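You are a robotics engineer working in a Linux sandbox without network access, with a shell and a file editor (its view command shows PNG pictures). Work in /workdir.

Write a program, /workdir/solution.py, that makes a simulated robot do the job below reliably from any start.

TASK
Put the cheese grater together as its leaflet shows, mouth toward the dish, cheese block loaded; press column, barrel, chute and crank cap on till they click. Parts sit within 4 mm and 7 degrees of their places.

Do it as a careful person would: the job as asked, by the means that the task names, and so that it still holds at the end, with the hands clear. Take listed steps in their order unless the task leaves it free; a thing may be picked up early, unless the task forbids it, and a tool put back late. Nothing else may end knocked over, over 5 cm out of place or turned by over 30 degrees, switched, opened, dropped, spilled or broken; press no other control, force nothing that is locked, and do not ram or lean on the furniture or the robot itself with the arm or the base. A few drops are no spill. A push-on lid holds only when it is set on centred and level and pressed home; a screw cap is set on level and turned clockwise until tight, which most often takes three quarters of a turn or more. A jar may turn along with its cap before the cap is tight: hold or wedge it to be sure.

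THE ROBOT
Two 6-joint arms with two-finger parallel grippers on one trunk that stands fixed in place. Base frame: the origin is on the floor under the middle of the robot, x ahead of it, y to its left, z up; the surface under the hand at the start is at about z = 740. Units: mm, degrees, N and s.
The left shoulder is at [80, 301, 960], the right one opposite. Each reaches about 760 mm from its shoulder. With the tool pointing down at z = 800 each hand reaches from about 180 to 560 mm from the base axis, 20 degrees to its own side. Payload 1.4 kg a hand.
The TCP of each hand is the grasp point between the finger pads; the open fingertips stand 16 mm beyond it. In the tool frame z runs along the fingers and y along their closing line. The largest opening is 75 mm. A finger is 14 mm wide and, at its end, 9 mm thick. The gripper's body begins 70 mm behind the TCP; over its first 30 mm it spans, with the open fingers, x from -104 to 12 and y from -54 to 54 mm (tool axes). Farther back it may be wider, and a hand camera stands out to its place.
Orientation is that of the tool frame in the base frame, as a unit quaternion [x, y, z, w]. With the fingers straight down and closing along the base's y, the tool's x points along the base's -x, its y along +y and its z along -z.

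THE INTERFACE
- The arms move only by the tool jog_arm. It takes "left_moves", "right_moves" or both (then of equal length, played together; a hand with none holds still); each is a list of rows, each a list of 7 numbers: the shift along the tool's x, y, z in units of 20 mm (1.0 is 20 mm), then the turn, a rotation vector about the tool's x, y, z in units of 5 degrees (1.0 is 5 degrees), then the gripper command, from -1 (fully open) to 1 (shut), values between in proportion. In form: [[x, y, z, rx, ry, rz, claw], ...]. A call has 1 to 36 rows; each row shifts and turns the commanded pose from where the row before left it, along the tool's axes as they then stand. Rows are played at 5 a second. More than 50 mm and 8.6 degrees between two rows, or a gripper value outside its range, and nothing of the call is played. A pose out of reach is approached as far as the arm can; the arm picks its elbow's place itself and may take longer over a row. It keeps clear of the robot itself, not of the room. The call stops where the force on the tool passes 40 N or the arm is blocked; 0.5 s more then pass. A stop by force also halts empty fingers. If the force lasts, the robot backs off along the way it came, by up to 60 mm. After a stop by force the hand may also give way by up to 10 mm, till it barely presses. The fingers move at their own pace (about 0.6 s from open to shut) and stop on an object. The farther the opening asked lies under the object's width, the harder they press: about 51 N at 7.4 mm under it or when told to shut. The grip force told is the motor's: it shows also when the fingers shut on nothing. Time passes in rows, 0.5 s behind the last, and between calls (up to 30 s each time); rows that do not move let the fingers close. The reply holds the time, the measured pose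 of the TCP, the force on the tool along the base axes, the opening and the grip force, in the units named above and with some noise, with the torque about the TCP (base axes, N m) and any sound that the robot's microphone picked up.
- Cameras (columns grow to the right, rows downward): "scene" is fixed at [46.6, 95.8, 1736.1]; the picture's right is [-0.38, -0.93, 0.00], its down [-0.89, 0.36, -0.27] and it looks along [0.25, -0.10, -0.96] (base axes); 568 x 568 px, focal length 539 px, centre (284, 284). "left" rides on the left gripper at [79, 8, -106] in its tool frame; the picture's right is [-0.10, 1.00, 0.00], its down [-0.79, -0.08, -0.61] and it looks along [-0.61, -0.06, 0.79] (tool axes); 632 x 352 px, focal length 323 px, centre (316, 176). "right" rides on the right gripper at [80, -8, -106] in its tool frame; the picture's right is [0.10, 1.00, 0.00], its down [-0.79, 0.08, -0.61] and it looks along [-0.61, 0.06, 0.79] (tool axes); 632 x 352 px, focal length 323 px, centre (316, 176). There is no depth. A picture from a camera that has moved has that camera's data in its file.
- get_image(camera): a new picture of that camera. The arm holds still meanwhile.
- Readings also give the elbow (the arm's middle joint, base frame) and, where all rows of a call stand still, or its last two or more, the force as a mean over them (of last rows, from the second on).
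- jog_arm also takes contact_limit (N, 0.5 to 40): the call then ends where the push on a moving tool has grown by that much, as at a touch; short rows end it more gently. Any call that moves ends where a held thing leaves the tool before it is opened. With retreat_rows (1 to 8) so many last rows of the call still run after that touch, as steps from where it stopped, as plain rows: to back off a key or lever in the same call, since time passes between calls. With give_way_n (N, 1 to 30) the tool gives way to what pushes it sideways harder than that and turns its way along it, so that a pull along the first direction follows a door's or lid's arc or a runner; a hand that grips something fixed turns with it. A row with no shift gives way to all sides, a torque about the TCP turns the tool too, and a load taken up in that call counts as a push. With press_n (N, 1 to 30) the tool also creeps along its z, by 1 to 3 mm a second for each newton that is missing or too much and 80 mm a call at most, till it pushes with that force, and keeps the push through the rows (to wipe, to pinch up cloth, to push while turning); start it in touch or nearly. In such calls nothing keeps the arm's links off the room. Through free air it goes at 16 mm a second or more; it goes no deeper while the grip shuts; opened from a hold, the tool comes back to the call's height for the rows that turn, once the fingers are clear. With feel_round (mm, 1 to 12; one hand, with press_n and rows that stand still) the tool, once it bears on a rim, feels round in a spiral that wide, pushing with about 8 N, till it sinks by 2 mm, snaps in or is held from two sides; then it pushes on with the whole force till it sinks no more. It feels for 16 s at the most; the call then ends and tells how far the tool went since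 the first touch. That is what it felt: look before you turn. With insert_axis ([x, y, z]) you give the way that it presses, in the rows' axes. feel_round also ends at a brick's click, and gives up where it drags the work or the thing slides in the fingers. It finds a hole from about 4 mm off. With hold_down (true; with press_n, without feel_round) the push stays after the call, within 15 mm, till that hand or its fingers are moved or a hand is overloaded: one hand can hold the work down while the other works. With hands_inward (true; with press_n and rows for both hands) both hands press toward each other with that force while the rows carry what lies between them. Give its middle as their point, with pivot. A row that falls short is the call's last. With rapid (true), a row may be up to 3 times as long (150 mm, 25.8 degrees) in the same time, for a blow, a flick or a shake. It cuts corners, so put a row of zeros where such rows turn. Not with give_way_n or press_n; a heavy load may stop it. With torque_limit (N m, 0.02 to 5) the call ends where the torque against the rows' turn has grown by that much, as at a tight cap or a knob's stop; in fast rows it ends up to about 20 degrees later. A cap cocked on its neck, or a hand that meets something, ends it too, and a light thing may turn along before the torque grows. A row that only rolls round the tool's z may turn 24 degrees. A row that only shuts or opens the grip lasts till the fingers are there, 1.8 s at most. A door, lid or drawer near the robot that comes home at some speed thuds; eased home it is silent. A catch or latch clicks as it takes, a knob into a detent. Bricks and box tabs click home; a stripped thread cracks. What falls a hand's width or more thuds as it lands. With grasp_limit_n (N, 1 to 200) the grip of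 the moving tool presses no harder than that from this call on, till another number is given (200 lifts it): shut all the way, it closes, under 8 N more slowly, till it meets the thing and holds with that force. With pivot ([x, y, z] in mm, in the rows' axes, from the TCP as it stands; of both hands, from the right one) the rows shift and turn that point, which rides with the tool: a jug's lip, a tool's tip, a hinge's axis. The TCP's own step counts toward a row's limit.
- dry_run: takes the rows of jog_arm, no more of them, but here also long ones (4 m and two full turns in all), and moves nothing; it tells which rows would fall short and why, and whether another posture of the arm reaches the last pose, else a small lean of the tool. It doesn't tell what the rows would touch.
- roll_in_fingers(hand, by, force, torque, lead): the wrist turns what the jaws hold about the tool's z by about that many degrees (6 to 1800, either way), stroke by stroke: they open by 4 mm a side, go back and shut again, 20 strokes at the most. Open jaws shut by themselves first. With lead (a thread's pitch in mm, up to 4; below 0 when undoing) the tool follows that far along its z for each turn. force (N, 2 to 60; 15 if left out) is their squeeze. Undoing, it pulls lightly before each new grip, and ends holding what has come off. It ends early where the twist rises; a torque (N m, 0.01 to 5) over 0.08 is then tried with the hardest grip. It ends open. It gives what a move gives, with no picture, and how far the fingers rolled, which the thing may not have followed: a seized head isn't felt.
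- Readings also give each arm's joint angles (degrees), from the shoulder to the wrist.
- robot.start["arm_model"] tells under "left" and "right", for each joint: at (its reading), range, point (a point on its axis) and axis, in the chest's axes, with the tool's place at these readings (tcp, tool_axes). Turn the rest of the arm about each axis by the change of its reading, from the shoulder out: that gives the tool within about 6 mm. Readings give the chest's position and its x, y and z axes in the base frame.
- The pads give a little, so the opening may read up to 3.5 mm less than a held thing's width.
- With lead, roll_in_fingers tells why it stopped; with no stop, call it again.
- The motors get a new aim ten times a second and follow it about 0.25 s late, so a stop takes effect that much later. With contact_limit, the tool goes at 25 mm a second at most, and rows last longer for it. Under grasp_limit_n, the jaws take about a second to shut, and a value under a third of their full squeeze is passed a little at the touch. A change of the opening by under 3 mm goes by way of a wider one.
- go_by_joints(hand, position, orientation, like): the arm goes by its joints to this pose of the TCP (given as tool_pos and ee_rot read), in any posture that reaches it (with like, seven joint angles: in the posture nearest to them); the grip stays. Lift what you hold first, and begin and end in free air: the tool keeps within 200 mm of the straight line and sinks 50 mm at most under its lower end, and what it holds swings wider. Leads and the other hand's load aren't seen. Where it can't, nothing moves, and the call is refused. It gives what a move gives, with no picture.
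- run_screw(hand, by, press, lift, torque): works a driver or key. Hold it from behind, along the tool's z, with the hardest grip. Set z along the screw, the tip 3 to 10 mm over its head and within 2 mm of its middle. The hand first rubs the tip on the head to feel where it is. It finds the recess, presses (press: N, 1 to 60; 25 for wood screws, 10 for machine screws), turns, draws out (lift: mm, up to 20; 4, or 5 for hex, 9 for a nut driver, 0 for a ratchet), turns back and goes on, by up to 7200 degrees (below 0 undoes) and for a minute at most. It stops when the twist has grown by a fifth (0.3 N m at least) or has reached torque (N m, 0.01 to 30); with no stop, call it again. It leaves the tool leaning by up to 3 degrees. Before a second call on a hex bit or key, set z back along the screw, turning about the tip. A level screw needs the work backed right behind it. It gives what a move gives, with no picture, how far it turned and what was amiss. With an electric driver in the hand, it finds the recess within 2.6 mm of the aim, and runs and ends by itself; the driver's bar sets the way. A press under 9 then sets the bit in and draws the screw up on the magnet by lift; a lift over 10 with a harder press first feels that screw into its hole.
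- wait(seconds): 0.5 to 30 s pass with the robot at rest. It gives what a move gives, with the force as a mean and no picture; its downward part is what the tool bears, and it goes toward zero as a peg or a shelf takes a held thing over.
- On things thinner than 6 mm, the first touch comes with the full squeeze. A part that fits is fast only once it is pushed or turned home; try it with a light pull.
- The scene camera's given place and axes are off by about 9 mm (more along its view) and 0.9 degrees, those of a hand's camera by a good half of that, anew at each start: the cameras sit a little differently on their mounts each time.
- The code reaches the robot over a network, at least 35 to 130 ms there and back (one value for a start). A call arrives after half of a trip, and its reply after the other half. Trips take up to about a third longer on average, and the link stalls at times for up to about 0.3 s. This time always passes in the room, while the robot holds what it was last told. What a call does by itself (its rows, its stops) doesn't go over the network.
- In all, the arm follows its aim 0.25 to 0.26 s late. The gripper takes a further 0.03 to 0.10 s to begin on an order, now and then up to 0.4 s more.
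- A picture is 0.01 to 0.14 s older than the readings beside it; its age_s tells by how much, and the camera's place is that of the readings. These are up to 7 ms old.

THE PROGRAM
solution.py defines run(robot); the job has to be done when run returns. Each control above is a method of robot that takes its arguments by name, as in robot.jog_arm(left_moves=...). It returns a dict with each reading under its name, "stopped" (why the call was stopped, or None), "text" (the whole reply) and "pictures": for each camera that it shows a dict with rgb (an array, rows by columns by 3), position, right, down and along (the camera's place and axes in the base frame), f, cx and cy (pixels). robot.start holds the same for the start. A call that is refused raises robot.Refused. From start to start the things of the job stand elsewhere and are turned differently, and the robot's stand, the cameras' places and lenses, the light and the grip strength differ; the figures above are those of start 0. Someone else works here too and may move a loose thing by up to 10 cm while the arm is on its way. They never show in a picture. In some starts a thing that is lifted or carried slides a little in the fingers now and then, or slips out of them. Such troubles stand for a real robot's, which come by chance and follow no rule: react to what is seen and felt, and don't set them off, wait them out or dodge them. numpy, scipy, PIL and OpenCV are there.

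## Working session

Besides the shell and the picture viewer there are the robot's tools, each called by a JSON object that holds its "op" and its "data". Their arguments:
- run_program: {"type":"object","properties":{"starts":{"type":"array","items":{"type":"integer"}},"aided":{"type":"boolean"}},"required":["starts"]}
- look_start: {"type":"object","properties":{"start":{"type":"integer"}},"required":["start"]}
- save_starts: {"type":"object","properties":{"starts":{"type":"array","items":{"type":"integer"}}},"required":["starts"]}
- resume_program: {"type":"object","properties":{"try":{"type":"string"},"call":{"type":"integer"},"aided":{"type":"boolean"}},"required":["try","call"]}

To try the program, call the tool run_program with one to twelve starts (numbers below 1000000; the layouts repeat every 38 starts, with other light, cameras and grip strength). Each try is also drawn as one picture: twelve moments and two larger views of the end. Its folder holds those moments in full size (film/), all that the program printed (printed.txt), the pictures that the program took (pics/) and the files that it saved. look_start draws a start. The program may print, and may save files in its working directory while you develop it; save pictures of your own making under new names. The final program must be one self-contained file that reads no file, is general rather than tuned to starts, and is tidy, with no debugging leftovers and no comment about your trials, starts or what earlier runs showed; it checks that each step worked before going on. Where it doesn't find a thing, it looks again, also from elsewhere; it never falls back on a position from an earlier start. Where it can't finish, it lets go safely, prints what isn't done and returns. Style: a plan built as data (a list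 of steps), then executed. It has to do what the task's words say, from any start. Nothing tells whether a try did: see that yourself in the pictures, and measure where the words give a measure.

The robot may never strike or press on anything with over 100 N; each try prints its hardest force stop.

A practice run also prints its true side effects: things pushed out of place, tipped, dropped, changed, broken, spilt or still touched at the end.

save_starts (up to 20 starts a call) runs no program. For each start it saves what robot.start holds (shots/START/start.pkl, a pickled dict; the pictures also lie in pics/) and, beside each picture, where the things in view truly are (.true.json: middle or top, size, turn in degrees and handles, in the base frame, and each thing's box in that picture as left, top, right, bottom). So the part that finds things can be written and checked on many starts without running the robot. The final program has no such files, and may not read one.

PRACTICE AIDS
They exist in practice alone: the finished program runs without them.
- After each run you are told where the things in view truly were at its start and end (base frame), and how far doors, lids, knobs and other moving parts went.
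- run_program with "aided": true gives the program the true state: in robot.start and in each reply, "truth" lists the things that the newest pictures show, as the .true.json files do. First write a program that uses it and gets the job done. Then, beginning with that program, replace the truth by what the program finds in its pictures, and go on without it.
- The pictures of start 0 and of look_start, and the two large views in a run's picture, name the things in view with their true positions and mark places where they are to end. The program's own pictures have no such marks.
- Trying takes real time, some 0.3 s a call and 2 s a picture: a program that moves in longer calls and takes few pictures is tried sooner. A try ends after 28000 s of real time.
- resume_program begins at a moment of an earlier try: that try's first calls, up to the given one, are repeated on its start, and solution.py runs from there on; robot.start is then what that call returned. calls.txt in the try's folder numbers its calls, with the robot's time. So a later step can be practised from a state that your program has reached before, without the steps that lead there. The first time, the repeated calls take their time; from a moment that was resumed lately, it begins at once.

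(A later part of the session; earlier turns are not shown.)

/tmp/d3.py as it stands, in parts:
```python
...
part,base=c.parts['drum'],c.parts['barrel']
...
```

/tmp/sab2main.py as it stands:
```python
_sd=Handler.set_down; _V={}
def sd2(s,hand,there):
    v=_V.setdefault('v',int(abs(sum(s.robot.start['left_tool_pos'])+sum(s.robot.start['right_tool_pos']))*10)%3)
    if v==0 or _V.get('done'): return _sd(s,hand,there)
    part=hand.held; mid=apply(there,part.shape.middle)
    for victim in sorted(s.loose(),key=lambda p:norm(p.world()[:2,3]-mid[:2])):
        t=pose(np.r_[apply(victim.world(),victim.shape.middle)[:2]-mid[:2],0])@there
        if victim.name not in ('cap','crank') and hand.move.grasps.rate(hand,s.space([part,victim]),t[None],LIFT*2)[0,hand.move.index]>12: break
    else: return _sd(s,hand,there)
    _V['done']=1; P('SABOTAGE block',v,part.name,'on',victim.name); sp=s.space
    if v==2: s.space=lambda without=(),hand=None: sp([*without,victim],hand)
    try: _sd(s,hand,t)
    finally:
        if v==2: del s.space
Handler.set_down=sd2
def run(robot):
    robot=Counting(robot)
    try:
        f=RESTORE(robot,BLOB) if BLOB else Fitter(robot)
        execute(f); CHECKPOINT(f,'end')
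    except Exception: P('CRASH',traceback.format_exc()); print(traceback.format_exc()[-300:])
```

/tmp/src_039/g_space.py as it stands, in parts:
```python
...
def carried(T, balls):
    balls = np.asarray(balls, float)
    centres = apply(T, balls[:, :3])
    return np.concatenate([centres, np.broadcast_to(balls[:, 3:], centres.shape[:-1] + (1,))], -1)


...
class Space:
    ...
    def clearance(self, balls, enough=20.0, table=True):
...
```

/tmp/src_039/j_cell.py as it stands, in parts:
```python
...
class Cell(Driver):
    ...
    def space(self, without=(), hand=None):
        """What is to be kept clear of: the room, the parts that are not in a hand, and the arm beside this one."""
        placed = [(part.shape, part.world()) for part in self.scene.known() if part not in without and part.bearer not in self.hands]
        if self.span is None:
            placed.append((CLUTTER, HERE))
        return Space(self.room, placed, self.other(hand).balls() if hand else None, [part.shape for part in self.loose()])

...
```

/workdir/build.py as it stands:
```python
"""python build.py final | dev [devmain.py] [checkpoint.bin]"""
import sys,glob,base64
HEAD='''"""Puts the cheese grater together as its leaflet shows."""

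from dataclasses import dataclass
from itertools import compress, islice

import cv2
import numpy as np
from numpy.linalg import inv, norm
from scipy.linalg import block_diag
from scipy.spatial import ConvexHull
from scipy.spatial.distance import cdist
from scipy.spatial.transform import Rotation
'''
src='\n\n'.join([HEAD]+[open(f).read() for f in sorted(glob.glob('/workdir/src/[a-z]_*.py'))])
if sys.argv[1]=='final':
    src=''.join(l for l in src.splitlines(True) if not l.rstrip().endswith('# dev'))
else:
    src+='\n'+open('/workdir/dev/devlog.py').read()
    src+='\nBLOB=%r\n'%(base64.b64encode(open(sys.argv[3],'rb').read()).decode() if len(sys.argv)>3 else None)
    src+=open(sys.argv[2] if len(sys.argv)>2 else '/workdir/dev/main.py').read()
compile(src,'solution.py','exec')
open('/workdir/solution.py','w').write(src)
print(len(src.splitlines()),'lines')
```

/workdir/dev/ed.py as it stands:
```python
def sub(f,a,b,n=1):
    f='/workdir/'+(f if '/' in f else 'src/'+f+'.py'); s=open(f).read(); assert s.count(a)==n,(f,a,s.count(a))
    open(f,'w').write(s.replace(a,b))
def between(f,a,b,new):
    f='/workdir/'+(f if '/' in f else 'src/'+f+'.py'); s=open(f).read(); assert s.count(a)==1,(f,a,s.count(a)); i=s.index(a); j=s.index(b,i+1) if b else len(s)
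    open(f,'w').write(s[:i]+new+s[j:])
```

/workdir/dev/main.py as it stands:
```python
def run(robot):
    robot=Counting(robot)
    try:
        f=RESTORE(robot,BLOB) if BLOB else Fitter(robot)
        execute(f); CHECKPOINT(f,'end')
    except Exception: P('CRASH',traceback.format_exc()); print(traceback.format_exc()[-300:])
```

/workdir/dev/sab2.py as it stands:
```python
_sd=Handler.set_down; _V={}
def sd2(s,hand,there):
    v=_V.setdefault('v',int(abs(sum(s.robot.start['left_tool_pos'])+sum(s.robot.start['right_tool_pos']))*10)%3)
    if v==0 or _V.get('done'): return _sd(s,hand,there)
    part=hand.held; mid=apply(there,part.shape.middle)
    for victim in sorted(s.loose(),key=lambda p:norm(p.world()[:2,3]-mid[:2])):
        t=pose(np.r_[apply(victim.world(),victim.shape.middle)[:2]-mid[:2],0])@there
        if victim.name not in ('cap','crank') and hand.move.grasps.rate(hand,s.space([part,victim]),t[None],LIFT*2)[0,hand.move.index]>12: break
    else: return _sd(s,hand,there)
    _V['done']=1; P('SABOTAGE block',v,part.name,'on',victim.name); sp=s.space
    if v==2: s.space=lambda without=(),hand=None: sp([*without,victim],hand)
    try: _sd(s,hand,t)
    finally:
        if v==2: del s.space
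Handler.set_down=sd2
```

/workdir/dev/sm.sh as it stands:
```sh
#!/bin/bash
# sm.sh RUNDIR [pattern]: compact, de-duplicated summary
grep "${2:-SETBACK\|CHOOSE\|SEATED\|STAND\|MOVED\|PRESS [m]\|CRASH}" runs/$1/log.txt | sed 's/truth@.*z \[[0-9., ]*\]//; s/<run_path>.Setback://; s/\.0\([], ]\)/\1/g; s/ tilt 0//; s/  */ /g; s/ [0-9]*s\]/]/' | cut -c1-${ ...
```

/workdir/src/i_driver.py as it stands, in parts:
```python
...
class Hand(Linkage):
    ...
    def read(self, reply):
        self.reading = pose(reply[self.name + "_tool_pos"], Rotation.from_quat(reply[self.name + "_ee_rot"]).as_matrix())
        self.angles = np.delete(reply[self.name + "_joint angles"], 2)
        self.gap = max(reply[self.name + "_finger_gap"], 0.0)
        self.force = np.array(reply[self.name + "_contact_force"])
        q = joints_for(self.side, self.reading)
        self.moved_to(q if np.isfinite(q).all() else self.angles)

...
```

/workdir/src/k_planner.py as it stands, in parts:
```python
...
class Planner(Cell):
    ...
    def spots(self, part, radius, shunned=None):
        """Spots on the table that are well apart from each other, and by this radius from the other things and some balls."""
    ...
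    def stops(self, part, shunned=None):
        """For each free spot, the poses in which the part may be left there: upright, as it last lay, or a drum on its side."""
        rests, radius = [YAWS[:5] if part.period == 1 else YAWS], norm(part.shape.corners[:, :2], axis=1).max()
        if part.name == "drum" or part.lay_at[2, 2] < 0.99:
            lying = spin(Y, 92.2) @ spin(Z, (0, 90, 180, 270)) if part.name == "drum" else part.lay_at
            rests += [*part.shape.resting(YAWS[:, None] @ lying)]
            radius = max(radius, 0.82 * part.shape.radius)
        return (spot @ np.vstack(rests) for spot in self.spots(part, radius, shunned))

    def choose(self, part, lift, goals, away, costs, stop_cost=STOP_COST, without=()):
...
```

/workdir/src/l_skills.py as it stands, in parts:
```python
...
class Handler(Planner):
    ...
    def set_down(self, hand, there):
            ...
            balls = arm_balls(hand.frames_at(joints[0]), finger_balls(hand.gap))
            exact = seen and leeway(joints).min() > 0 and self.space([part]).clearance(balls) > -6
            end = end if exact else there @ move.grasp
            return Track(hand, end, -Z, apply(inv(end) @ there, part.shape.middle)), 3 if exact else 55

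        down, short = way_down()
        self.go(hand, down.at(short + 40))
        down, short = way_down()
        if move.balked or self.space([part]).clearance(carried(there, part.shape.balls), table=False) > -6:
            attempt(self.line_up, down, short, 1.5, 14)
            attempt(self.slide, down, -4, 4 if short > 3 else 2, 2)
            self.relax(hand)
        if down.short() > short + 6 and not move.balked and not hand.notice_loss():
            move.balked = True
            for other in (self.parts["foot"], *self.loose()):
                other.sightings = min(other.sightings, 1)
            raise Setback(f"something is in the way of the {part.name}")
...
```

```bash
cd /workdir; grep -n "def distance" -B22 -A12 src/b_shape.py; grep -A12 SABOT /tmp/fka/log.txt /tmp/fkb/log.txt -h | cut -c1-150 | head -30
```

```text
66-        for i in range(len(steps)) if smooth is None else smooth:
67-            if steps[i, 1] > 0.5:
68-                count = max(1, int((profile[i + 1, 1] - profile[i, 1]) / self.SPACING - 0.37))
69-                for share in (np.arange(count) + 0.5) / count:
70-                    radius, z = profile[i] + share * (profile[i + 1] - profile[i])
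71-                    self.cones.append(np.r_[apply(at, Z * z), at[:3, 2], radius, normals[i]])
72-        self.solid(self.swept(profile, at), [self.swept(np.array(bore, float), at, 1.01)] if bore else [])
73-        self.block(at, np.max(profile, 0)[:1], profile[:, 1])
74-
75-    @staticmethod
76-    def swept(profile, at, scale=1.0):
77-        angles = np.arange(20) * np.pi / 10
78-        return apply(at, [[scale * r * np.cos(a), scale * r * np.sin(a), z] for r, z in profile for a in angles])
79-
80-    def solid(self, corners, holes=()):
81-        planes = [np.unique(ConvexHull(c).equations.round(5), axis=0) for c in (corners, *holes)]
82-        self.solids.append((corners[ConvexHull(corners).vertices], planes))
83-
84-    def block(self, at, widths, heights):
85-        """A box (two half widths) or a cylinder (a radius) to keep clear of."""
86-        self.blocks.append((inv(at @ shift(z=(min(heights) + max(heights)) / 2)), np.r_[widths, np.ptp(heights) / 2]))
87-
88:    def distance(self, points):
89-        columns, nearest = points.reshape(-1, 3).T, np.inf
90-        for into, half in self.blocks:
91-            x, y, z = np.abs(into[:3, :3] @ columns + into[:3, 3:])
92-            beyond = np.array([x, y, z] if len(half) == 3 else [np.sqrt(x * x + y * y), z]) - half[:, None]
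93-            nearest = np.minimum(nearest, norm(np.maximum(beyond, 0), axis=0) + np.minimum(beyond.max(0), 0))
94-        return nearest.reshape(points.shape[:-1])
95-
96-    @classmethod
97-    def joined(cls, placed):
98-        """One shape made of several, each with its pose."""
99-        whole = cls()
100-        for shape, at in placed:
[204 0s] SABOTAGE block 1 crank on pusher
[205 0s]  jog r 21 sum [-156.   -47.3   20.6    4.2   -2.1   27.7] at [ 526.  -154.9  806.5] F [ 1.3 -0.1 -0.7] gap 22.0  
[206 0s]  jog r 2 sum [ 0.4  1.2 11.  -0.3  0.2  0. ] at [ 526.9 -154.1  795.4] F [ 1.3 -0.1 -0.7] gap 22.0  
[206 0s]   step r miss [-0.   0.1  0.1] 0.0 lag [-0.1  0.1  0.2 -0.6 -0.5  0.5]
[207 0s]  jog r 2 sum [ 0.5  1.2 11.  -0.2  0.2  0.1] at [ 527.8 -153.2  784.5] F [ 1.3 -0.1 -0.7] gap 22.0  
[207 0s]   step r miss [-0.1 -0.  -0. ] 0.1 lag [-0.1  0.1  0.1 -0.6 -0.6  0.5]
[208 0s]  jog r 2 sum [ 0.3  0.7 11.9 -0.1  0.2 -0. ] at [ 528.4 -152.7  772.6] F [ 1.3 -0.1 -0.7] gap 22.0  
[208 0s]   step r miss [0.2 0.2 0.9] 0.2 lag [-0.1  0.1  0.2 -0.5 -0.5  0.5]
[209 0s]  jog r 2 sum [ 0.3  1.5 10.5 -0.5  0.1 -0. ] at [ 529.6 -151.6  762. ] F [ 1.3 -0.1 -0.7] gap 22.0  
[209 0s]   step r miss [-0.1 -0.   0.5] 0.0 lag [-0.1  0.1  0.1 -0.6 -0.5  0.5]
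[210 0s]  jog r 2 sum [ 0.1 -0.4  2.4  0.1  0.   0. ] at [ 529.3 -151.6  759.7] F [ 1.3 -0.1 -0.7] gap 22.0  
[210 0s]   slide r short 0.2 left 0.2 push 0.0 res -0.7 side [0.2 0.  0. ] F [ 1.3 -0.1 -0.7] lag [-0.1  0.1  0.2 -0.6 -0.5  0.5]
[211 0s]  jog r 2 sum [-0.6  1.8  0.9 -0.3 -0.1 -0. ] at [ 529.9 -151.4  757.8] F [ 1.3 -0.1 -0.7] gap 22.0  
```

```bash
cd /workdir; python - <<'E'
exec(open('/workdir/dev/ed.py').read())
sub('k_planner','''        return (spot @ np.vstack(rests) for spot in self.spots(part, radius, shunned))
''','''        for spot in self.spots(part, radius, shunned):
            places = spot @ np.vstack(rests)
            yield places[(self.room_for(part, places) > 0) | (places[:, 2, 2] > 0.99)]

    def room_for(self, part, places):
        return self.space([part]).clearance(carried(places, part.shape.balls), table=False)
''')
sub('l_skills','if move.balked or self.space([part]).clearance(carried(there, part.shape.balls), table=False) > -6:','if move.balked or self.room_for(part, there) > -3:')
E
cat dev/sab2.py dev/main.py > /tmp/sab2main.py; python build.py dev /tmp/sab2main.py; export OMP_NUM_THREADS=1 OPENBLAS_NUM_THREADS=1; (FK=a timeout 500 python dev/fake.py 0 2 4 8 > /tmp/fa.txt 2>&1 &) ; FK=b timeout 500 python dev/fake.py 1 3 7 23 36 ;  cat /tmp/fa.txt; grep -h 'SABOT\|SETBACK' /tmp/fk[ab]/log.txt | cut -c1-200
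```

```text
2760 lines
the grater is put together
1 calls 463 secs 49
the grater is put together
3 calls 511 secs 39
the grater is put together
7 calls 455 secs 61
the grater is put together
23 calls 564 secs 115
the grater is put together
36 calls 492 secs 72
setback: something is in the way of the crank
the grater is put together
0 calls 443 secs 51
the grater is put together
2 calls 489 secs 61
the grater is put together
4 calls 451 secs 33
the grater is put together
8 calls 495 secs 59
[204 0s] SABOTAGE block 1 crank on pusher
[205 0s] SETBACK set_down < sd2 < fetch < fit < attempt :: solution.Setback: something is in the way of the crank
```

{"op": "run_program", "data": {"starts": [314,315,316,317,318,319,322,324,325,327,328,378], "aided": true}}

```text
start 314: the program ran to its end; ended at 1843 s after 1412 calls; force stops 0; side effects: none; picture: runs/040_start314/film.png
truly, at the start (base frame, mm): grater foot middle [393.0, 93.0, 758.0], turned -93.0 degrees; cheese dish middle [513.0, 126.0, 757.0], turned 155.0 degrees; grater drum middle [375.0, 413.0, 788.0], turned 5.0 degrees; grater crank middle [634.0, 294.0, 759.0], turned 25.0 degrees; cheese block middle [629.0, 66.0, 758.0], turned 19.0 degrees; cheese pusher middle [552.0, -21.0, 771.0], turned -168.0 degrees; grater column middle [507.0, 252.0, 774.0], turned -12.0 degrees; grater barrel middle [399.0, 277.0, 783.0], turned -66.0 degrees; crank cap middle [507.0, 339.0, 747.0], turned 126.0 degrees; feed chute middle [469.0, -94.0, 761.0], turned 4.0 degrees; cast iron pot middle [435.0, -435.0, 778.0], turned -90.0 degrees; mill hopper middle [465.0, -230.0, 770.0], turned 0.0 degrees; sieve disc middle [400.0, -615.0, 751.0], turned 90.0 degrees; cross bar middle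 [630.0, -410.0, 751.0], turned -180.0 degrees; mill paddle middle [535.0, -620.0, 786.0], turned 120.0 degrees
truly, at the end (base frame, mm): grater foot middle [393.0, 92.0, 758.0], turned -93.0 degrees; cheese dish middle [394.0, 127.0, 770.0], turned 143.0 degrees; grater drum middle [391.0, 45.0, 860.0], turned 178.0 degrees; grater crank middle [386.0, -1.0, 835.0], turned 154.0 degrees; cheese pusher middle [390.0, 47.0, 952.0], turned -92.0 degrees; grater column middle [391.0, 48.0, 793.0], turned 176.0 degrees; grater barrel middle [391.0, 51.0, 856.0], turned -92.0 degrees; crank cap middle [389.0, -2.0, 861.0], turned 178.0 degrees; feed chute middle [391.0, 47.0, 914.0], turned 88.0 degrees; mill hopper middle [465.0, -230.0, 770.0], turned 0.0 degrees; cast iron pot middle [435.0, -435.0, 778.0], turned -90.0 degrees
setback: the crank slipped from the fingers
setback: a move was stopped: stopped in row 1 (left hand): the held thing left the tool; the commanded pose is now the measured one
setback: the cap did not click
setback: the barrel is not seen where it was
the grater is put together

start 315: the program ran to its end; ended at 1529 s after 1046 calls; force stops 0; side effects: none; picture: runs/040_start315/film.png
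truly, at the start (base frame, mm): grater foot middle [362.0, 20.0, 758.0], turned 79.0 degrees; cheese dish middle [579.0, 109.0, 757.0], turned -61.0 degrees; grater drum middle [500.0, -114.0, 788.0], turned 135.0 degrees; grater crank middle [318.0, 156.0, 759.0], turned -171.0 degrees; cheese block middle [304.0, -105.0, 758.0], turned 159.0 degrees; cheese pusher middle [467.0, 104.0, 771.0], turned -81.0 degrees; grater column middle [363.0, 323.0, 774.0], turned -41.0 degrees; grater barrel middle [465.0, 243.0, 783.0], turned 1.0 degrees; crank cap middle [380.0, -130.0, 747.0], turned 58.0 degrees; feed chute middle [565.0, -20.0, 761.0], turned 9.0 degrees; mill hopper middle [415.0, -280.0, 770.0], turned 0.0 degrees; cast iron pot middle [385.0, -485.0, 778.0], turned -90.0 degrees
truly, at the end (base frame, mm): grater foot middle [362.0, 20.0, 758.0], turned 79.0 degrees; cheese dish middle [356.0, -16.0, 770.0], turned -133.0 degrees; grater drum middle [372.0, 67.0, 860.0], turned 168.0 degrees; cheese pusher middle [373.0, 64.0, 952.0], turned -102.0 degrees; grater column middle [371.0, 64.0, 793.0], turned 169.0 degrees; grater barrel middle [370.0, 60.0, 856.0], turned 78.0 degrees; feed chute middle [372.0, 64.0, 914.0], turned 78.0 degrees; mill hopper middle [415.0, -280.0, 770.0], turned 0.0 degrees; cast iron pot middle [385.0, -485.0, 778.0], turned -90.0 degrees
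setback: the left hand met something
setback: something is in the way of the drum
the grater is put together

start 316: the program ran to its end; ended at 1938 s after 1431 calls; force stops 1, the hardest at 59 N; side effects: none; picture: runs/040_start316/film.png
truly, at the start (base frame, mm): grater foot middle [396.0, 67.0, 758.0], turned -99.0 degrees; cheese dish middle [566.0, 80.0, 757.0], turned 87.0 degrees; grater drum middle [506.0, -10.0, 788.0], turned -5.0 degrees; grater crank middle [587.0, 236.0, 759.0], turned 21.0 degrees; cheese block middle [440.0, -108.0, 758.0], turned -35.0 degrees; cheese pusher middle [604.0, -11.0, 771.0], turned -132.0 degrees; grater column middle [386.0, 305.0, 774.0], turned 166.0 degrees; grater barrel middle [489.0, 300.0, 783.0], turned 42.0 degrees; crank cap middle [402.0, 226.0, 747.0], turned 75.0 degrees; feed chute middle [597.0, -115.0, 761.0], turned 115.0 degrees; cast iron pot middle [435.0, -485.0, 778.0], turned -90.0 degrees; mill hopper middle [465.0, -280.0, 770.0], turned 0.0 degrees; sieve disc middle [400.0, -665.0, 751.0], turned 90.0 degrees; cross bar middle [630.0, -460.0, 751.0], turned -180.0 degrees; mill paddle middle [535.0, -670.0, 786.0], turned 120.0 degrees
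truly, at the end (base frame, mm): grater foot middle [397.0, 67.0, 758.0], turned -99.0 degrees; cheese dish middle [403.0, 101.0, 770.0], turned 73.0 degrees; grater drum middle [389.0, 21.0, 860.0], turned -7.0 degrees; grater crank middle [387.0, -25.0, 835.0], turned 7.0 degrees; cheese pusher middle [390.0, 23.0, 952.0], turned -97.0 degrees; grater column middle [390.0, 22.0, 793.0], turned 81.0 degrees; grater barrel middle [390.0, 26.0, 856.0], turned -97.0 degrees; crank cap middle [384.0, -25.0, 861.0], turned -12.0 degrees; feed chute middle [389.0, 22.0, 914.0], turned 83.0 degrees; mill hopper middle [465.0, -280.0, 770.0], turned 0.0 degrees; cast iron pot middle [435.0, -485.0, 778.0], turned -90.0 degrees
setback: a move was stopped: stopped in row 8 (left hand): the force on the tool passed its limit at 59 N (the readings are from after the stop); the commanded pose is now the measured one
the grater is put together

start 317: the program ran to its end; ended at 1363 s after 1093 calls; force stops 0; side effects: none; picture: runs/040_start317/film.png
truly, at the start (base frame, mm): grater foot middle [355.0, 120.0, 758.0], turned -90.0 degrees; cheese dish middle [530.0, 139.0, 757.0], turned 165.0 degrees; grater drum middle [450.0, 427.0, 788.0], turned 70.0 degrees; grater crank middle [493.0, 48.0, 759.0], turned -28.0 degrees; cheese block middle [294.0, -79.0, 758.0], turned 98.0 degrees; cheese pusher middle [440.0, 133.0, 771.0], turned 84.0 degrees; grater column middle [582.0, 225.0, 774.0], turned 20.0 degrees; grater barrel middle [462.0, 269.0, 783.0], turned -171.0 degrees; crank cap middle [426.0, -30.0, 747.0], turned 95.0 degrees; feed chute middle [361.0, -64.0, 761.0], turned -76.0 degrees; mill hopper middle [415.0, -230.0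, 770.0], turned 0.0 degrees
truly, at the end (base frame, mm): grater foot middle [355.0, 120.0, 758.0], turned -90.0 degrees; cheese dish middle [356.0, 155.0, 770.0], turned 106.0 degrees; grater drum middle [355.0, 72.0, 860.0], turned 176.0 degrees; grater crank middle [353.0, 26.0, 834.0], turned 137.0 degrees; cheese pusher middle [354.0, 73.0, 952.0], turned 88.0 degrees; grater column middle [355.0, 75.0, 793.0], turned -92.0 degrees; grater barrel middle [355.0, 79.0, 856.0], turned -91.0 degrees; crank cap middle [354.0, 25.0, 860.0], turned 179.0 degrees; feed chute middle [355.0, 74.0, 914.0], turned -92.0 degrees; mill hopper middle [415.0, -230.0, 770.0], turned 0.0 degrees; cast iron pot middle [385.0, -435.0, 778.0], turned -90.0 degrees
setback: the left hand met something
setback: something is in the way of the crank
setback: a joint of the grater has popped open
the grater is put together

start 318: the program ran to its end; ended at 1199 s after 896 calls; force stops 0; side effects: none; picture: runs/040_start318/film.png
truly, at the start (base frame, mm): grater foot middle [382.0, 127.0, 758.0], turned 83.0 degrees; cheese dish middle [644.0, 133.0, 757.0], turned -146.0 degrees; grater drum middle [612.0, 287.0, 788.0], turned 91.0 degrees; grater crank middle [371.0, -23.0, 759.0], turned -164.0 degrees; cheese block middle [428.0, 254.0, 758.0], turned 94.0 degrees; cheese pusher middle [605.0, 17.0, 771.0], turned 60.0 degrees; grater column middle [539.0, 56.0, 774.0], turned -84.0 degrees; grater barrel middle [555.0, 375.0, 783.0], turned -2.0 degrees; crank cap middle [557.0, 108.0, 747.0], turned 131.0 degrees; feed chute middle [546.0, 191.0, 761.0], turned -78.0 degrees; cast iron pot middle [435.0, -385.0, 778.0], turned -90.0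 degrees; sieve disc middle [400.0, -565.0, 751.0], turned 90.0 degrees; mill hopper middle [465.0, -180.0, 770.0], turned 0.0 degrees; mill paddle middle [535.0, -570.0, 786.0], turned 120.0 degrees; cross bar middle [630.0, -360.0, 751.0], turned -180.0 degrees; mill crank middle [635.0, -541.0, 760.0], turned -90.0 degrees
truly, at the end (base frame, mm): grater foot middle [382.0, 127.0, 758.0], turned 83.0 degrees; cheese dish middle [377.0, 92.0, 770.0], turned 123.0 degrees; grater drum middle [388.0, 174.0, 860.0], turned 171.0 degrees; cheese pusher middle [386.0, 171.0, 952.0], turned 86.0 degrees; grater column middle [388.0, 172.0, 793.0], turned 174.0 degrees; grater barrel middle [387.0, 168.0, 856.0], turned 85.0 degrees; feed chute middle [388.0, 172.0, 914.0], turned -94.0 degrees; cast iron pot middle [435.0, -385.0, 778.0], turned -90.0 degrees; mill hopper middle [465.0, -180.0, 770.0], turned 0.0 degrees; sieve disc middle [400.0, -565.0, 751.0], turned 90.0 degrees
setback: something is in the way of the cap
the grater is put together

start 319: the program ran to its end; ended at 1057 s after 774 calls; force stops 0; side effects: none; picture: runs/040_start319/film.png
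truly, at the start (base frame, mm): grater foot middle [326.0, 96.0, 758.0], turned 83.0 degrees; cheese dish middle [449.0, 289.0, 757.0], turned 55.0 degrees; grater drum middle [570.0, 232.0, 788.0], turned -178.0 degrees; grater crank middle [544.0, 110.0, 759.0], turned 159.0 degrees; cheese block middle [521.0, 5.0, 758.0], turned -30.0 degrees; cheese pusher middle [445.0, -112.0, 771.0], turned -91.0 degrees; grater column middle [439.0, 42.0, 774.0], turned 41.0 degrees; grater barrel middle [574.0, 320.0, 783.0], turned 77.0 degrees; crank cap middle [453.0, 182.0, 747.0], turned 29.0 degrees; feed chute middle [318.0, -92.0, 761.0], turned 134.0 degrees; mill hopper middle [415.0, -230.0, 770.0], turned 0.0 degrees; cheese grater leaflet middle [763.0, 137.0, 873.0], turned -86.0 degrees; cast iron pot middle [385.0, -435.0, 778.0], turned -90.0 degrees
truly, at the end (base frame, mm): grater foot middle [326.0, 96.0, 758.0], turned 83.0 degrees; cheese dish middle [322.0, 60.0, 770.0], turned -36.0 degrees; grater drum middle [332.0, 144.0, 860.0], turned -9.0 degrees; grater crank middle [335.0, 190.0, 835.0], turned -154.0 degrees; cheese pusher middle [331.0, 140.0, 952.0], turned -94.0 degrees; grater column middle [332.0, 141.0, 793.0], turned -97.0 degrees; grater barrel middle [332.0, 137.0, 856.0], turned 85.0 degrees; crank cap middle [336.0, 190.0, 861.0], turned 175.0 degrees; feed chute middle [332.0, 141.0, 914.0], turned 86.0 degrees; mill hopper middle [415.0, -230.0, 770.0], turned 0.0 degrees; cast iron pot middle [385.0, -435.0, 778.0], turned -90.0 degrees
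the grater is put together

start 322: the program ran to its end; ended at 1182 s after 900 calls; force stops 0; side effects: none; picture: runs/040_start322/film.png
truly, at the start (base frame, mm): grater foot middle [338.0, 70.0, 758.0], turned 75.0 degrees; cheese dish middle [522.0, 36.0, 757.0], turned -57.0 degrees; grater drum middle [523.0, 180.0, 788.0], turned 54.0 degrees; grater crank middle [457.0, -117.0, 759.0], turned 173.0 degrees; cheese block middle [598.0, 227.0, 758.0], turned 142.0 degrees; cheese pusher middle [597.0, -130.0, 771.0], turned 37.0 degrees; grater column middle [578.0, 299.0, 774.0], turned 74.0 degrees; grater barrel middle [400.0, 289.0, 783.0], turned -72.0 degrees; crank cap middle [310.0, -65.0, 747.0], turned 158.0 degrees; feed chute middle [372.0, -150.0, 761.0], turned -1.0 degrees; cast iron pot middle [385.0, -485.0, 778.0], turned -90.0 degrees; mill hopper middle [415.0, -280.0, 770.0], turned 0.0 degrees; sieve disc middle [350.0, -665.0, 751.0], turned 90.0 degrees; cross bar middle [580.0, -460.0, 751.0], turned -180.0 degrees; mill paddle middle [485.0, -670.0, 786.0], turned 120.0 degrees; mill crank middle [585.0, -641.0, 760.0], turned -90.0 degrees
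truly, at the end (base frame, mm): grater foot middle [338.0, 70.0, 758.0], turned 75.0 degrees; cheese dish middle [329.0, 35.0, 770.0], turned 166.0 degrees; grater drum middle [351.0, 117.0, 860.0], turned 165.0 degrees; grater crank middle [455.0, 50.0, 759.0], turned -101.0 degrees; cheese block middle [598.0, 227.0, 758.0], turned 142.0 degrees; cheese pusher middle [597.0, -130.0, 771.0], turned 37.0 degrees; grater column middle [350.0, 114.0, 793.0], turned 75.0 degrees; grater barrel middle [349.0, 110.0, 856.0], turned 75.0 degrees; crank cap middle [310.0, -65.0, 747.0], turned 158.0 degrees; feed chute middle [372.0, -150.0, 761.0], turned -1.0 degrees; mill hopper middle [415.0, -280.0, 770.0], turned 0.0 degrees; cast iron pot middle [385.0, -485.0, 778.0], turned -90.0 degrees
setback: a move was stopped: stopped in row 9 (right hand): the held thing left the tool; the commanded pose is now the measured one
setback: the left hand met something
setback: the crank is not seen in the fingers
setback: the crank is not seen in the fingers
setback: a move was stopped: stopped in row 1 (left hand): the held thing left the tool; the commanded pose is now the measured one
setback: the crank is not seen in the fingers
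not done: put the crank in its place; put the cap in its place; put the chute in its place; put the cheese in its place; put the pusher in its place

start 324: the program ran to its end; ended at 1588 s after 1192 calls; force stops 0; side effects: none; picture: runs/040_start324/film.png
truly, at the start (base frame, mm): grater foot middle [371.0, 138.0, 758.0], turned -79.0 degrees; cheese dish middle [352.0, 336.0, 757.0], turned 157.0 degrees; grater drum middle [499.0, 163.0, 788.0], turned 40.0 degrees; grater crank middle [541.0, 368.0, 759.0], turned -79.0 degrees; cheese block middle [469.0, -66.0, 758.0], turned 56.0 degrees; cheese pusher middle [572.0, -84.0, 771.0], turned 11.0 degrees; grater column middle [497.0, 75.0, 774.0], turned 122.0 degrees; grater barrel middle [597.0, 203.0, 783.0], turned 118.0 degrees; crank cap middle [410.0, 4.0, 747.0], turned -105.0 degrees; feed chute middle [326.0, -88.0, 761.0], turned 10.0 degrees; mill hopper middle [415.0, -230.0, 770.0], turned 0.0 degrees; cast iron pot middle [385.0, -435.0, 778.0], turned -90.0 degrees
truly, at the end (base frame, mm): grater foot middle [371.0, 137.0, 758.0], turned -79.0 degrees; cheese dish middle [364.0, 174.0, 770.0], turned 77.0 degrees; grater crank middle [389.0, 46.0, 834.0], turned 126.0 degrees; cheese pusher middle [379.0, 92.0, 952.0], turned 101.0 degrees; grater column middle [379.0, 93.0, 793.0], turned 100.0 degrees; grater barrel middle [379.0, 97.0, 856.0], turned -78.0 degrees; crank cap middle [389.0, 46.0, 861.0], turned -169.0 degrees; feed chute middle [380.0, 93.0, 914.0], turned 101.0 degrees; mill hopper middle [415.0, -230.0, 770.0], turned 0.0 degrees; cast iron pot middle [385.0, -435.0, 778.0], turned -90.0 degrees
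setback: the drum has slid in the fingers
setback: a joint of the grater has popped open
the grater is put together

start 325: the program ran to its end; ended at 1632 s after 1264 calls; force stops 0; side effects: none; picture: runs/040_start325/film.png
truly, at the start (base frame, mm): grater foot middle [396.0, 35.0, 758.0], turned 102.0 degrees; cheese dish middle [304.0, 268.0, 757.0], turned 85.0 degrees; grater drum middle [577.0, 229.0, 788.0], turned 13.0 degrees; grater crank middle [591.0, 114.0, 759.0], turned 161.0 degrees; cheese block middle [326.0, -146.0, 758.0], turned 99.0 degrees; cheese pusher middle [503.0, 44.0, 771.0], turned 177.0 degrees; grater column middle [502.0, 177.0, 774.0], turned -177.0 degrees; grater barrel middle [405.0, 326.0, 783.0], turned -58.0 degrees; crank cap middle [475.0, -144.0, 747.0], turned -63.0 degrees; feed chute middle [600.0, -82.0, 761.0], turned -158.0 degrees; mill hopper middle [415.0, -280.0, 770.0], turned 0.0 degrees
truly, at the end (base frame, mm): grater foot middle [396.0, 35.0, 758.0], turned 102.0 degrees; cheese dish middle [404.0, -1.0, 770.0], turned -50.0 degrees; grater drum middle [387.0, 82.0, 860.0], turned 16.0 degrees; grater crank middle [380.0, 128.0, 835.0], turned -16.0 degrees; cheese pusher middle [389.0, 79.0, 952.0], turned -78.0 degrees; grater column middle [387.0, 79.0, 793.0], turned -78.0 degrees; grater barrel middle [388.0, 75.0, 856.0], turned 101.0 degrees; feed chute middle [387.0, 79.0, 914.0], turned -78.0 degrees; mill hopper middle [415.0, -280.0, 770.0], turned 0.0 degrees; cast iron pot middle [385.0, -485.0, 778.0], turned -90.0 degrees
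setback: the left hand met something
setback: something is in the way of the barrel
setback: the cap did not go in
the grater is put together

start 327: the program ran to its end; ended at 1594 s after 1178 calls; force stops 0; side effects: none; picture: runs/040_start327/film.png
truly, at the start (base frame, mm): grater foot middle [340.0, 85.0, 758.0], turned -95.0 degrees; cheese dish middle [454.0, 162.0, 757.0], turned 85.0 degrees; grater drum middle [521.0, 398.0, 788.0], turned 66.0 degrees; grater crank middle [321.0, 298.0, 759.0], turned -140.0 degrees; cheese block middle [502.0, -50.0, 758.0], turned -102.0 degrees; cheese pusher middle [578.0, 46.0, 771.0], turned -101.0 degrees; grater column middle [300.0, 397.0, 774.0], turned -142.0 degrees; grater barrel middle [432.0, 298.0, 783.0], turned -90.0 degrees; crank cap middle [446.0, 88.0, 747.0], turned -165.0 degrees; feed chute middle [350.0, -57.0, 761.0], turned 13.0 degrees; cast iron pot middle [385.0, -435.0, 778.0], turned -90.0 degrees; mill hopper middle [415.0, -230.0, 770.0], turned 0.0 degrees; sieve disc middle [350.0, -615.0, 751.0], turned 90.0 degrees; cross bar middle [580.0, -410.0, 751.0], turned -180.0 degrees; mill paddle middle [485.0, -620.0, 786.0], turned 120.0 degrees
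truly, at the end (base frame, mm): grater foot middle [340.0, 85.0, 758.0], turned -95.0 degrees; grater crank middle [334.0, -9.0, 834.0], turned 12.0 degrees; cheese pusher middle [337.0, 39.0, 952.0], turned -97.0 degrees; grater column middle [336.0, 40.0, 793.0], turned -96.0 degrees; grater barrel middle [336.0, 44.0, 856.0], turned -96.0 degrees; crank cap middle [331.0, -9.0, 860.0], turned -4.0 degrees; feed chute middle [336.0, 39.0, 914.0], turned -97.0 degrees; mill hopper middle [415.0, -230.0, 770.0], turned 0.0 degrees; cast iron pot middle [385.0, -435.0, 778.0], turned -90.0 degrees
setback: the cheese has slid in the fingers
the grater is put together

start 328: the program ran to its end; ended at 1756 s after 1249 calls; force stops 0; side effects: none; picture: runs/040_start328/film.png
truly, at the start (base frame, mm): grater foot middle [381.0, 138.0, 758.0], turned -91.0 degrees; cheese dish middle [614.0, 140.0, 757.0], turned 44.0 degrees; grater drum middle [497.0, -55.0, 788.0], turned -147.0 degrees; grater crank middle [418.0, 388.0, 759.0], turned -121.0 degrees; cheese block middle [530.0, 17.0, 758.0], turned 151.0 degrees; cheese pusher middle [415.0, -105.0, 771.0], turned 76.0 degrees; grater column middle [567.0, 245.0, 774.0], turned -74.0 degrees; grater barrel middle [476.0, 273.0, 783.0], turned -94.0 degrees; crank cap middle [347.0, -8.0, 747.0], turned -158.0 degrees; feed chute middle [515.0, 167.0, 761.0], turned 144.0 degrees; mill hopper middle [465.0, -230.0, 770.0], turned 0.0 degrees
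truly, at the end (base frame, mm): grater foot middle [381.0, 137.0, 758.0], turned -91.0 degrees; cheese dish middle [383.0, 173.0, 770.0], turned -40.0 degrees; grater drum middle [380.0, 91.0, 860.0], turned 178.0 degrees; grater crank middle [381.0, 44.0, 834.0], turned 49.0 degrees; cheese pusher middle [382.0, 91.0, 952.0], turned 91.0 degrees; grater column middle [380.0, 92.0, 793.0], turned 177.0 degrees; grater barrel middle [380.0, 96.0, 856.0], turned -90.0 degrees; crank cap middle [380.0, 44.0, 860.0], turned 0.0 degrees; feed chute middle [380.0, 92.0, 914.0], turned 91.0 degrees; mill hopper middle [465.0, -230.0, 770.0], turned 0.0 degrees; cast iron pot middle [435.0, -435.0, 778.0], turned -90.0 degrees
setback: the cap did not click
setback: the pusher is not seen where it was
the grater is put together

start 378: the program ran to its end; ended at 1305 s after 1021 calls; force stops 0; side effects: none; picture: runs/040_start378/film.png
truly, at the start (base frame, mm): grater foot middle [389.0, 179.0, 758.0], turned -97.0 degrees; cheese dish middle [366.0, 388.0, 757.0], turned -108.0 degrees; grater drum middle [574.0, 407.0, 788.0], turned -1.0 degrees; grater crank middle [659.0, 178.0, 759.0], turned -124.0 degrees; cheese block middle [482.0, 278.0, 758.0], turned -2.0 degrees; cheese pusher middle [585.0, 153.0, 771.0], turned 133.0 degrees; grater column middle [569.0, 264.0, 774.0], turned 36.0 degrees; grater barrel middle [651.0, 299.0, 783.0], turned -17.0 degrees; crank cap middle [489.0, 142.0, 747.0], turned 160.0 degrees; feed chute middle [355.0, 19.0, 761.0], turned -12.0 degrees; cast iron pot middle [435.0, -385.0, 778.0], turned -90.0 degrees; mill hopper middle [465.0, -180.0, 770.0], turned 0.0 degrees; sieve disc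 middle [400.0, -565.0, 751.0], turned 90.0 degrees; mill paddle middle [535.0, -570.0, 786.0], turned 120.0 degrees; cross bar middle [630.0, -360.0, 751.0], turned -180.0 degrees; mill crank middle [635.0, -541.0, 760.0], turned -90.0 degrees
truly, at the end (base frame, mm): grater foot middle [389.0, 179.0, 758.0], turned -97.0 degrees; grater crank middle [379.0, 87.0, 834.0], turned 110.0 degrees; cheese pusher middle [384.0, 133.0, 952.0], turned 87.0 degrees; feed chute middle [384.0, 134.0, 914.0], turned -93.0 degrees; cast iron pot middle [435.0, -385.0, 778.0], turned -90.0 degrees; mill hopper middle [465.0, -180.0, 770.0], turned 0.0 degrees; sieve disc middle [400.0, -565.0, 751.0], turned 90.0 degrees
setback: the crank is not seen where it was
the grater is put together
```

```bash
cd /workdir && ls runs | tail -15 && wc -l src/*.py && W=200 dev/sm.sh 040_start322 'SETBACK\|MOVED\|CHOOSE' | tail -60
```

```text
039_start337
039_start340
039_start349
040_start314
040_start315
040_start316
040_start317
040_start318
040_start319
040_start322
040_start324
040_start325
040_start327
040_start328
040_start378
   132 src/a_geometry.py
   168 src/b_shape.py
    94 src/c_parts.py
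   273 src/d_view.py
   196 src/e_belief.py
   123 src/f_scene.py
   142 src/g_space.py
    98 src/h_grasps.py
   290 src/i_driver.py
   167 src/j_cell.py
   184 src/k_planner.py
   269 src/l_skills.py
   348 src/m_fitting.py
   121 src/z_main.py
  2605 total
[47] CHOOSE dish [521.2 37.5 740. ] yaw 0 take 37 end 37 direct 37 stops 1 score 37
[104] CHOOSE column [577.4 300.6 740. ] yaw 73 take 37 end 37 direct 36 stops 1 score 36
[174] CHOOSE barrel [396.6 289.7 740. ] yaw -72 take 37 end 37 direct 37 stops 1 score 37
[260] CHOOSE drum [520.8 180.9 739.8] yaw -120 take 37 end 35 direct -inf stops 78 score 26
[307] CHOOSE drum [451.5 -4.8 766.9] yaw -25 tilt 92 take 37 end 35 direct 32 stops 1 score 32
[390] MOVED drum 377 [349, 108, 860] 165 -> 390 [351, 117, 860] 165 tilt 90
[400] CHOOSE crank [ 454.8 -117. 740.1] yaw 172 take 33 end 35 direct -inf stops 73 score 22
[420] SETBACK jog < follow < travel < go < set_down < sd2 :: a move was stopped: stopped in row 9 (right hand): the held thing left the tool; the commanded pose is now the measured one
[447] CHOOSE crank [ 474.1 -103.9 740. ] yaw -172 take 33 end 34 direct -inf stops 91 score 21
[447] CHOOSE crank [ 474.1 -103.9 740. ] yaw -172 take 35 end 34 direct -inf stops 109 score 22
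[486] CHOOSE crank [454.5 43.7 740. ] yaw -100 take 35 end 34 direct 26 stops 1 score 27
[509] SETBACK step_to < line_up < seize < pick < fetch < fit :: the left hand met something
[525] CHOOSE crank [454.7 44. 739.9] yaw -99 take 35 end 34 direct 24 stops 37 score 24
[555] SETBACK inspect < pick < fetch < fit < attempt :: the crank is not seen in the fingers
[629] CHOOSE crank [456.1 39.4 740. ] yaw -105 take 35 end 33 direct 24 stops 19 score 24
[667] CHOOSE crank [455.4 57.5 740. ] yaw -100 take 35 end 34 direct 24 stops 19 score 24
[759] CHOOSE crank [466.7 47.2 740. ] yaw -100 take 35 end 34 direct 24 stops 55 score 24
[777] SETBACK jog < picture < look < sees_held < inspect < pick :: a move was stopped: stopped in row 1 (left hand): the held thing left the tool; the commanded pose is now the measured one
[797] CHOOSE crank [466.7 62.1 740. ] yaw -119 take 34 end 31 direct 14 stops 73 score 20
[797] CHOOSE crank [466.7 62.1 740. ] yaw -119 take 34 end 31 direct 18 stops 73 score 20
[834] CHOOSE crank [453.7 53.4 740. ] yaw -99 take 34 end 31 direct 24 stops 1 score 24
```

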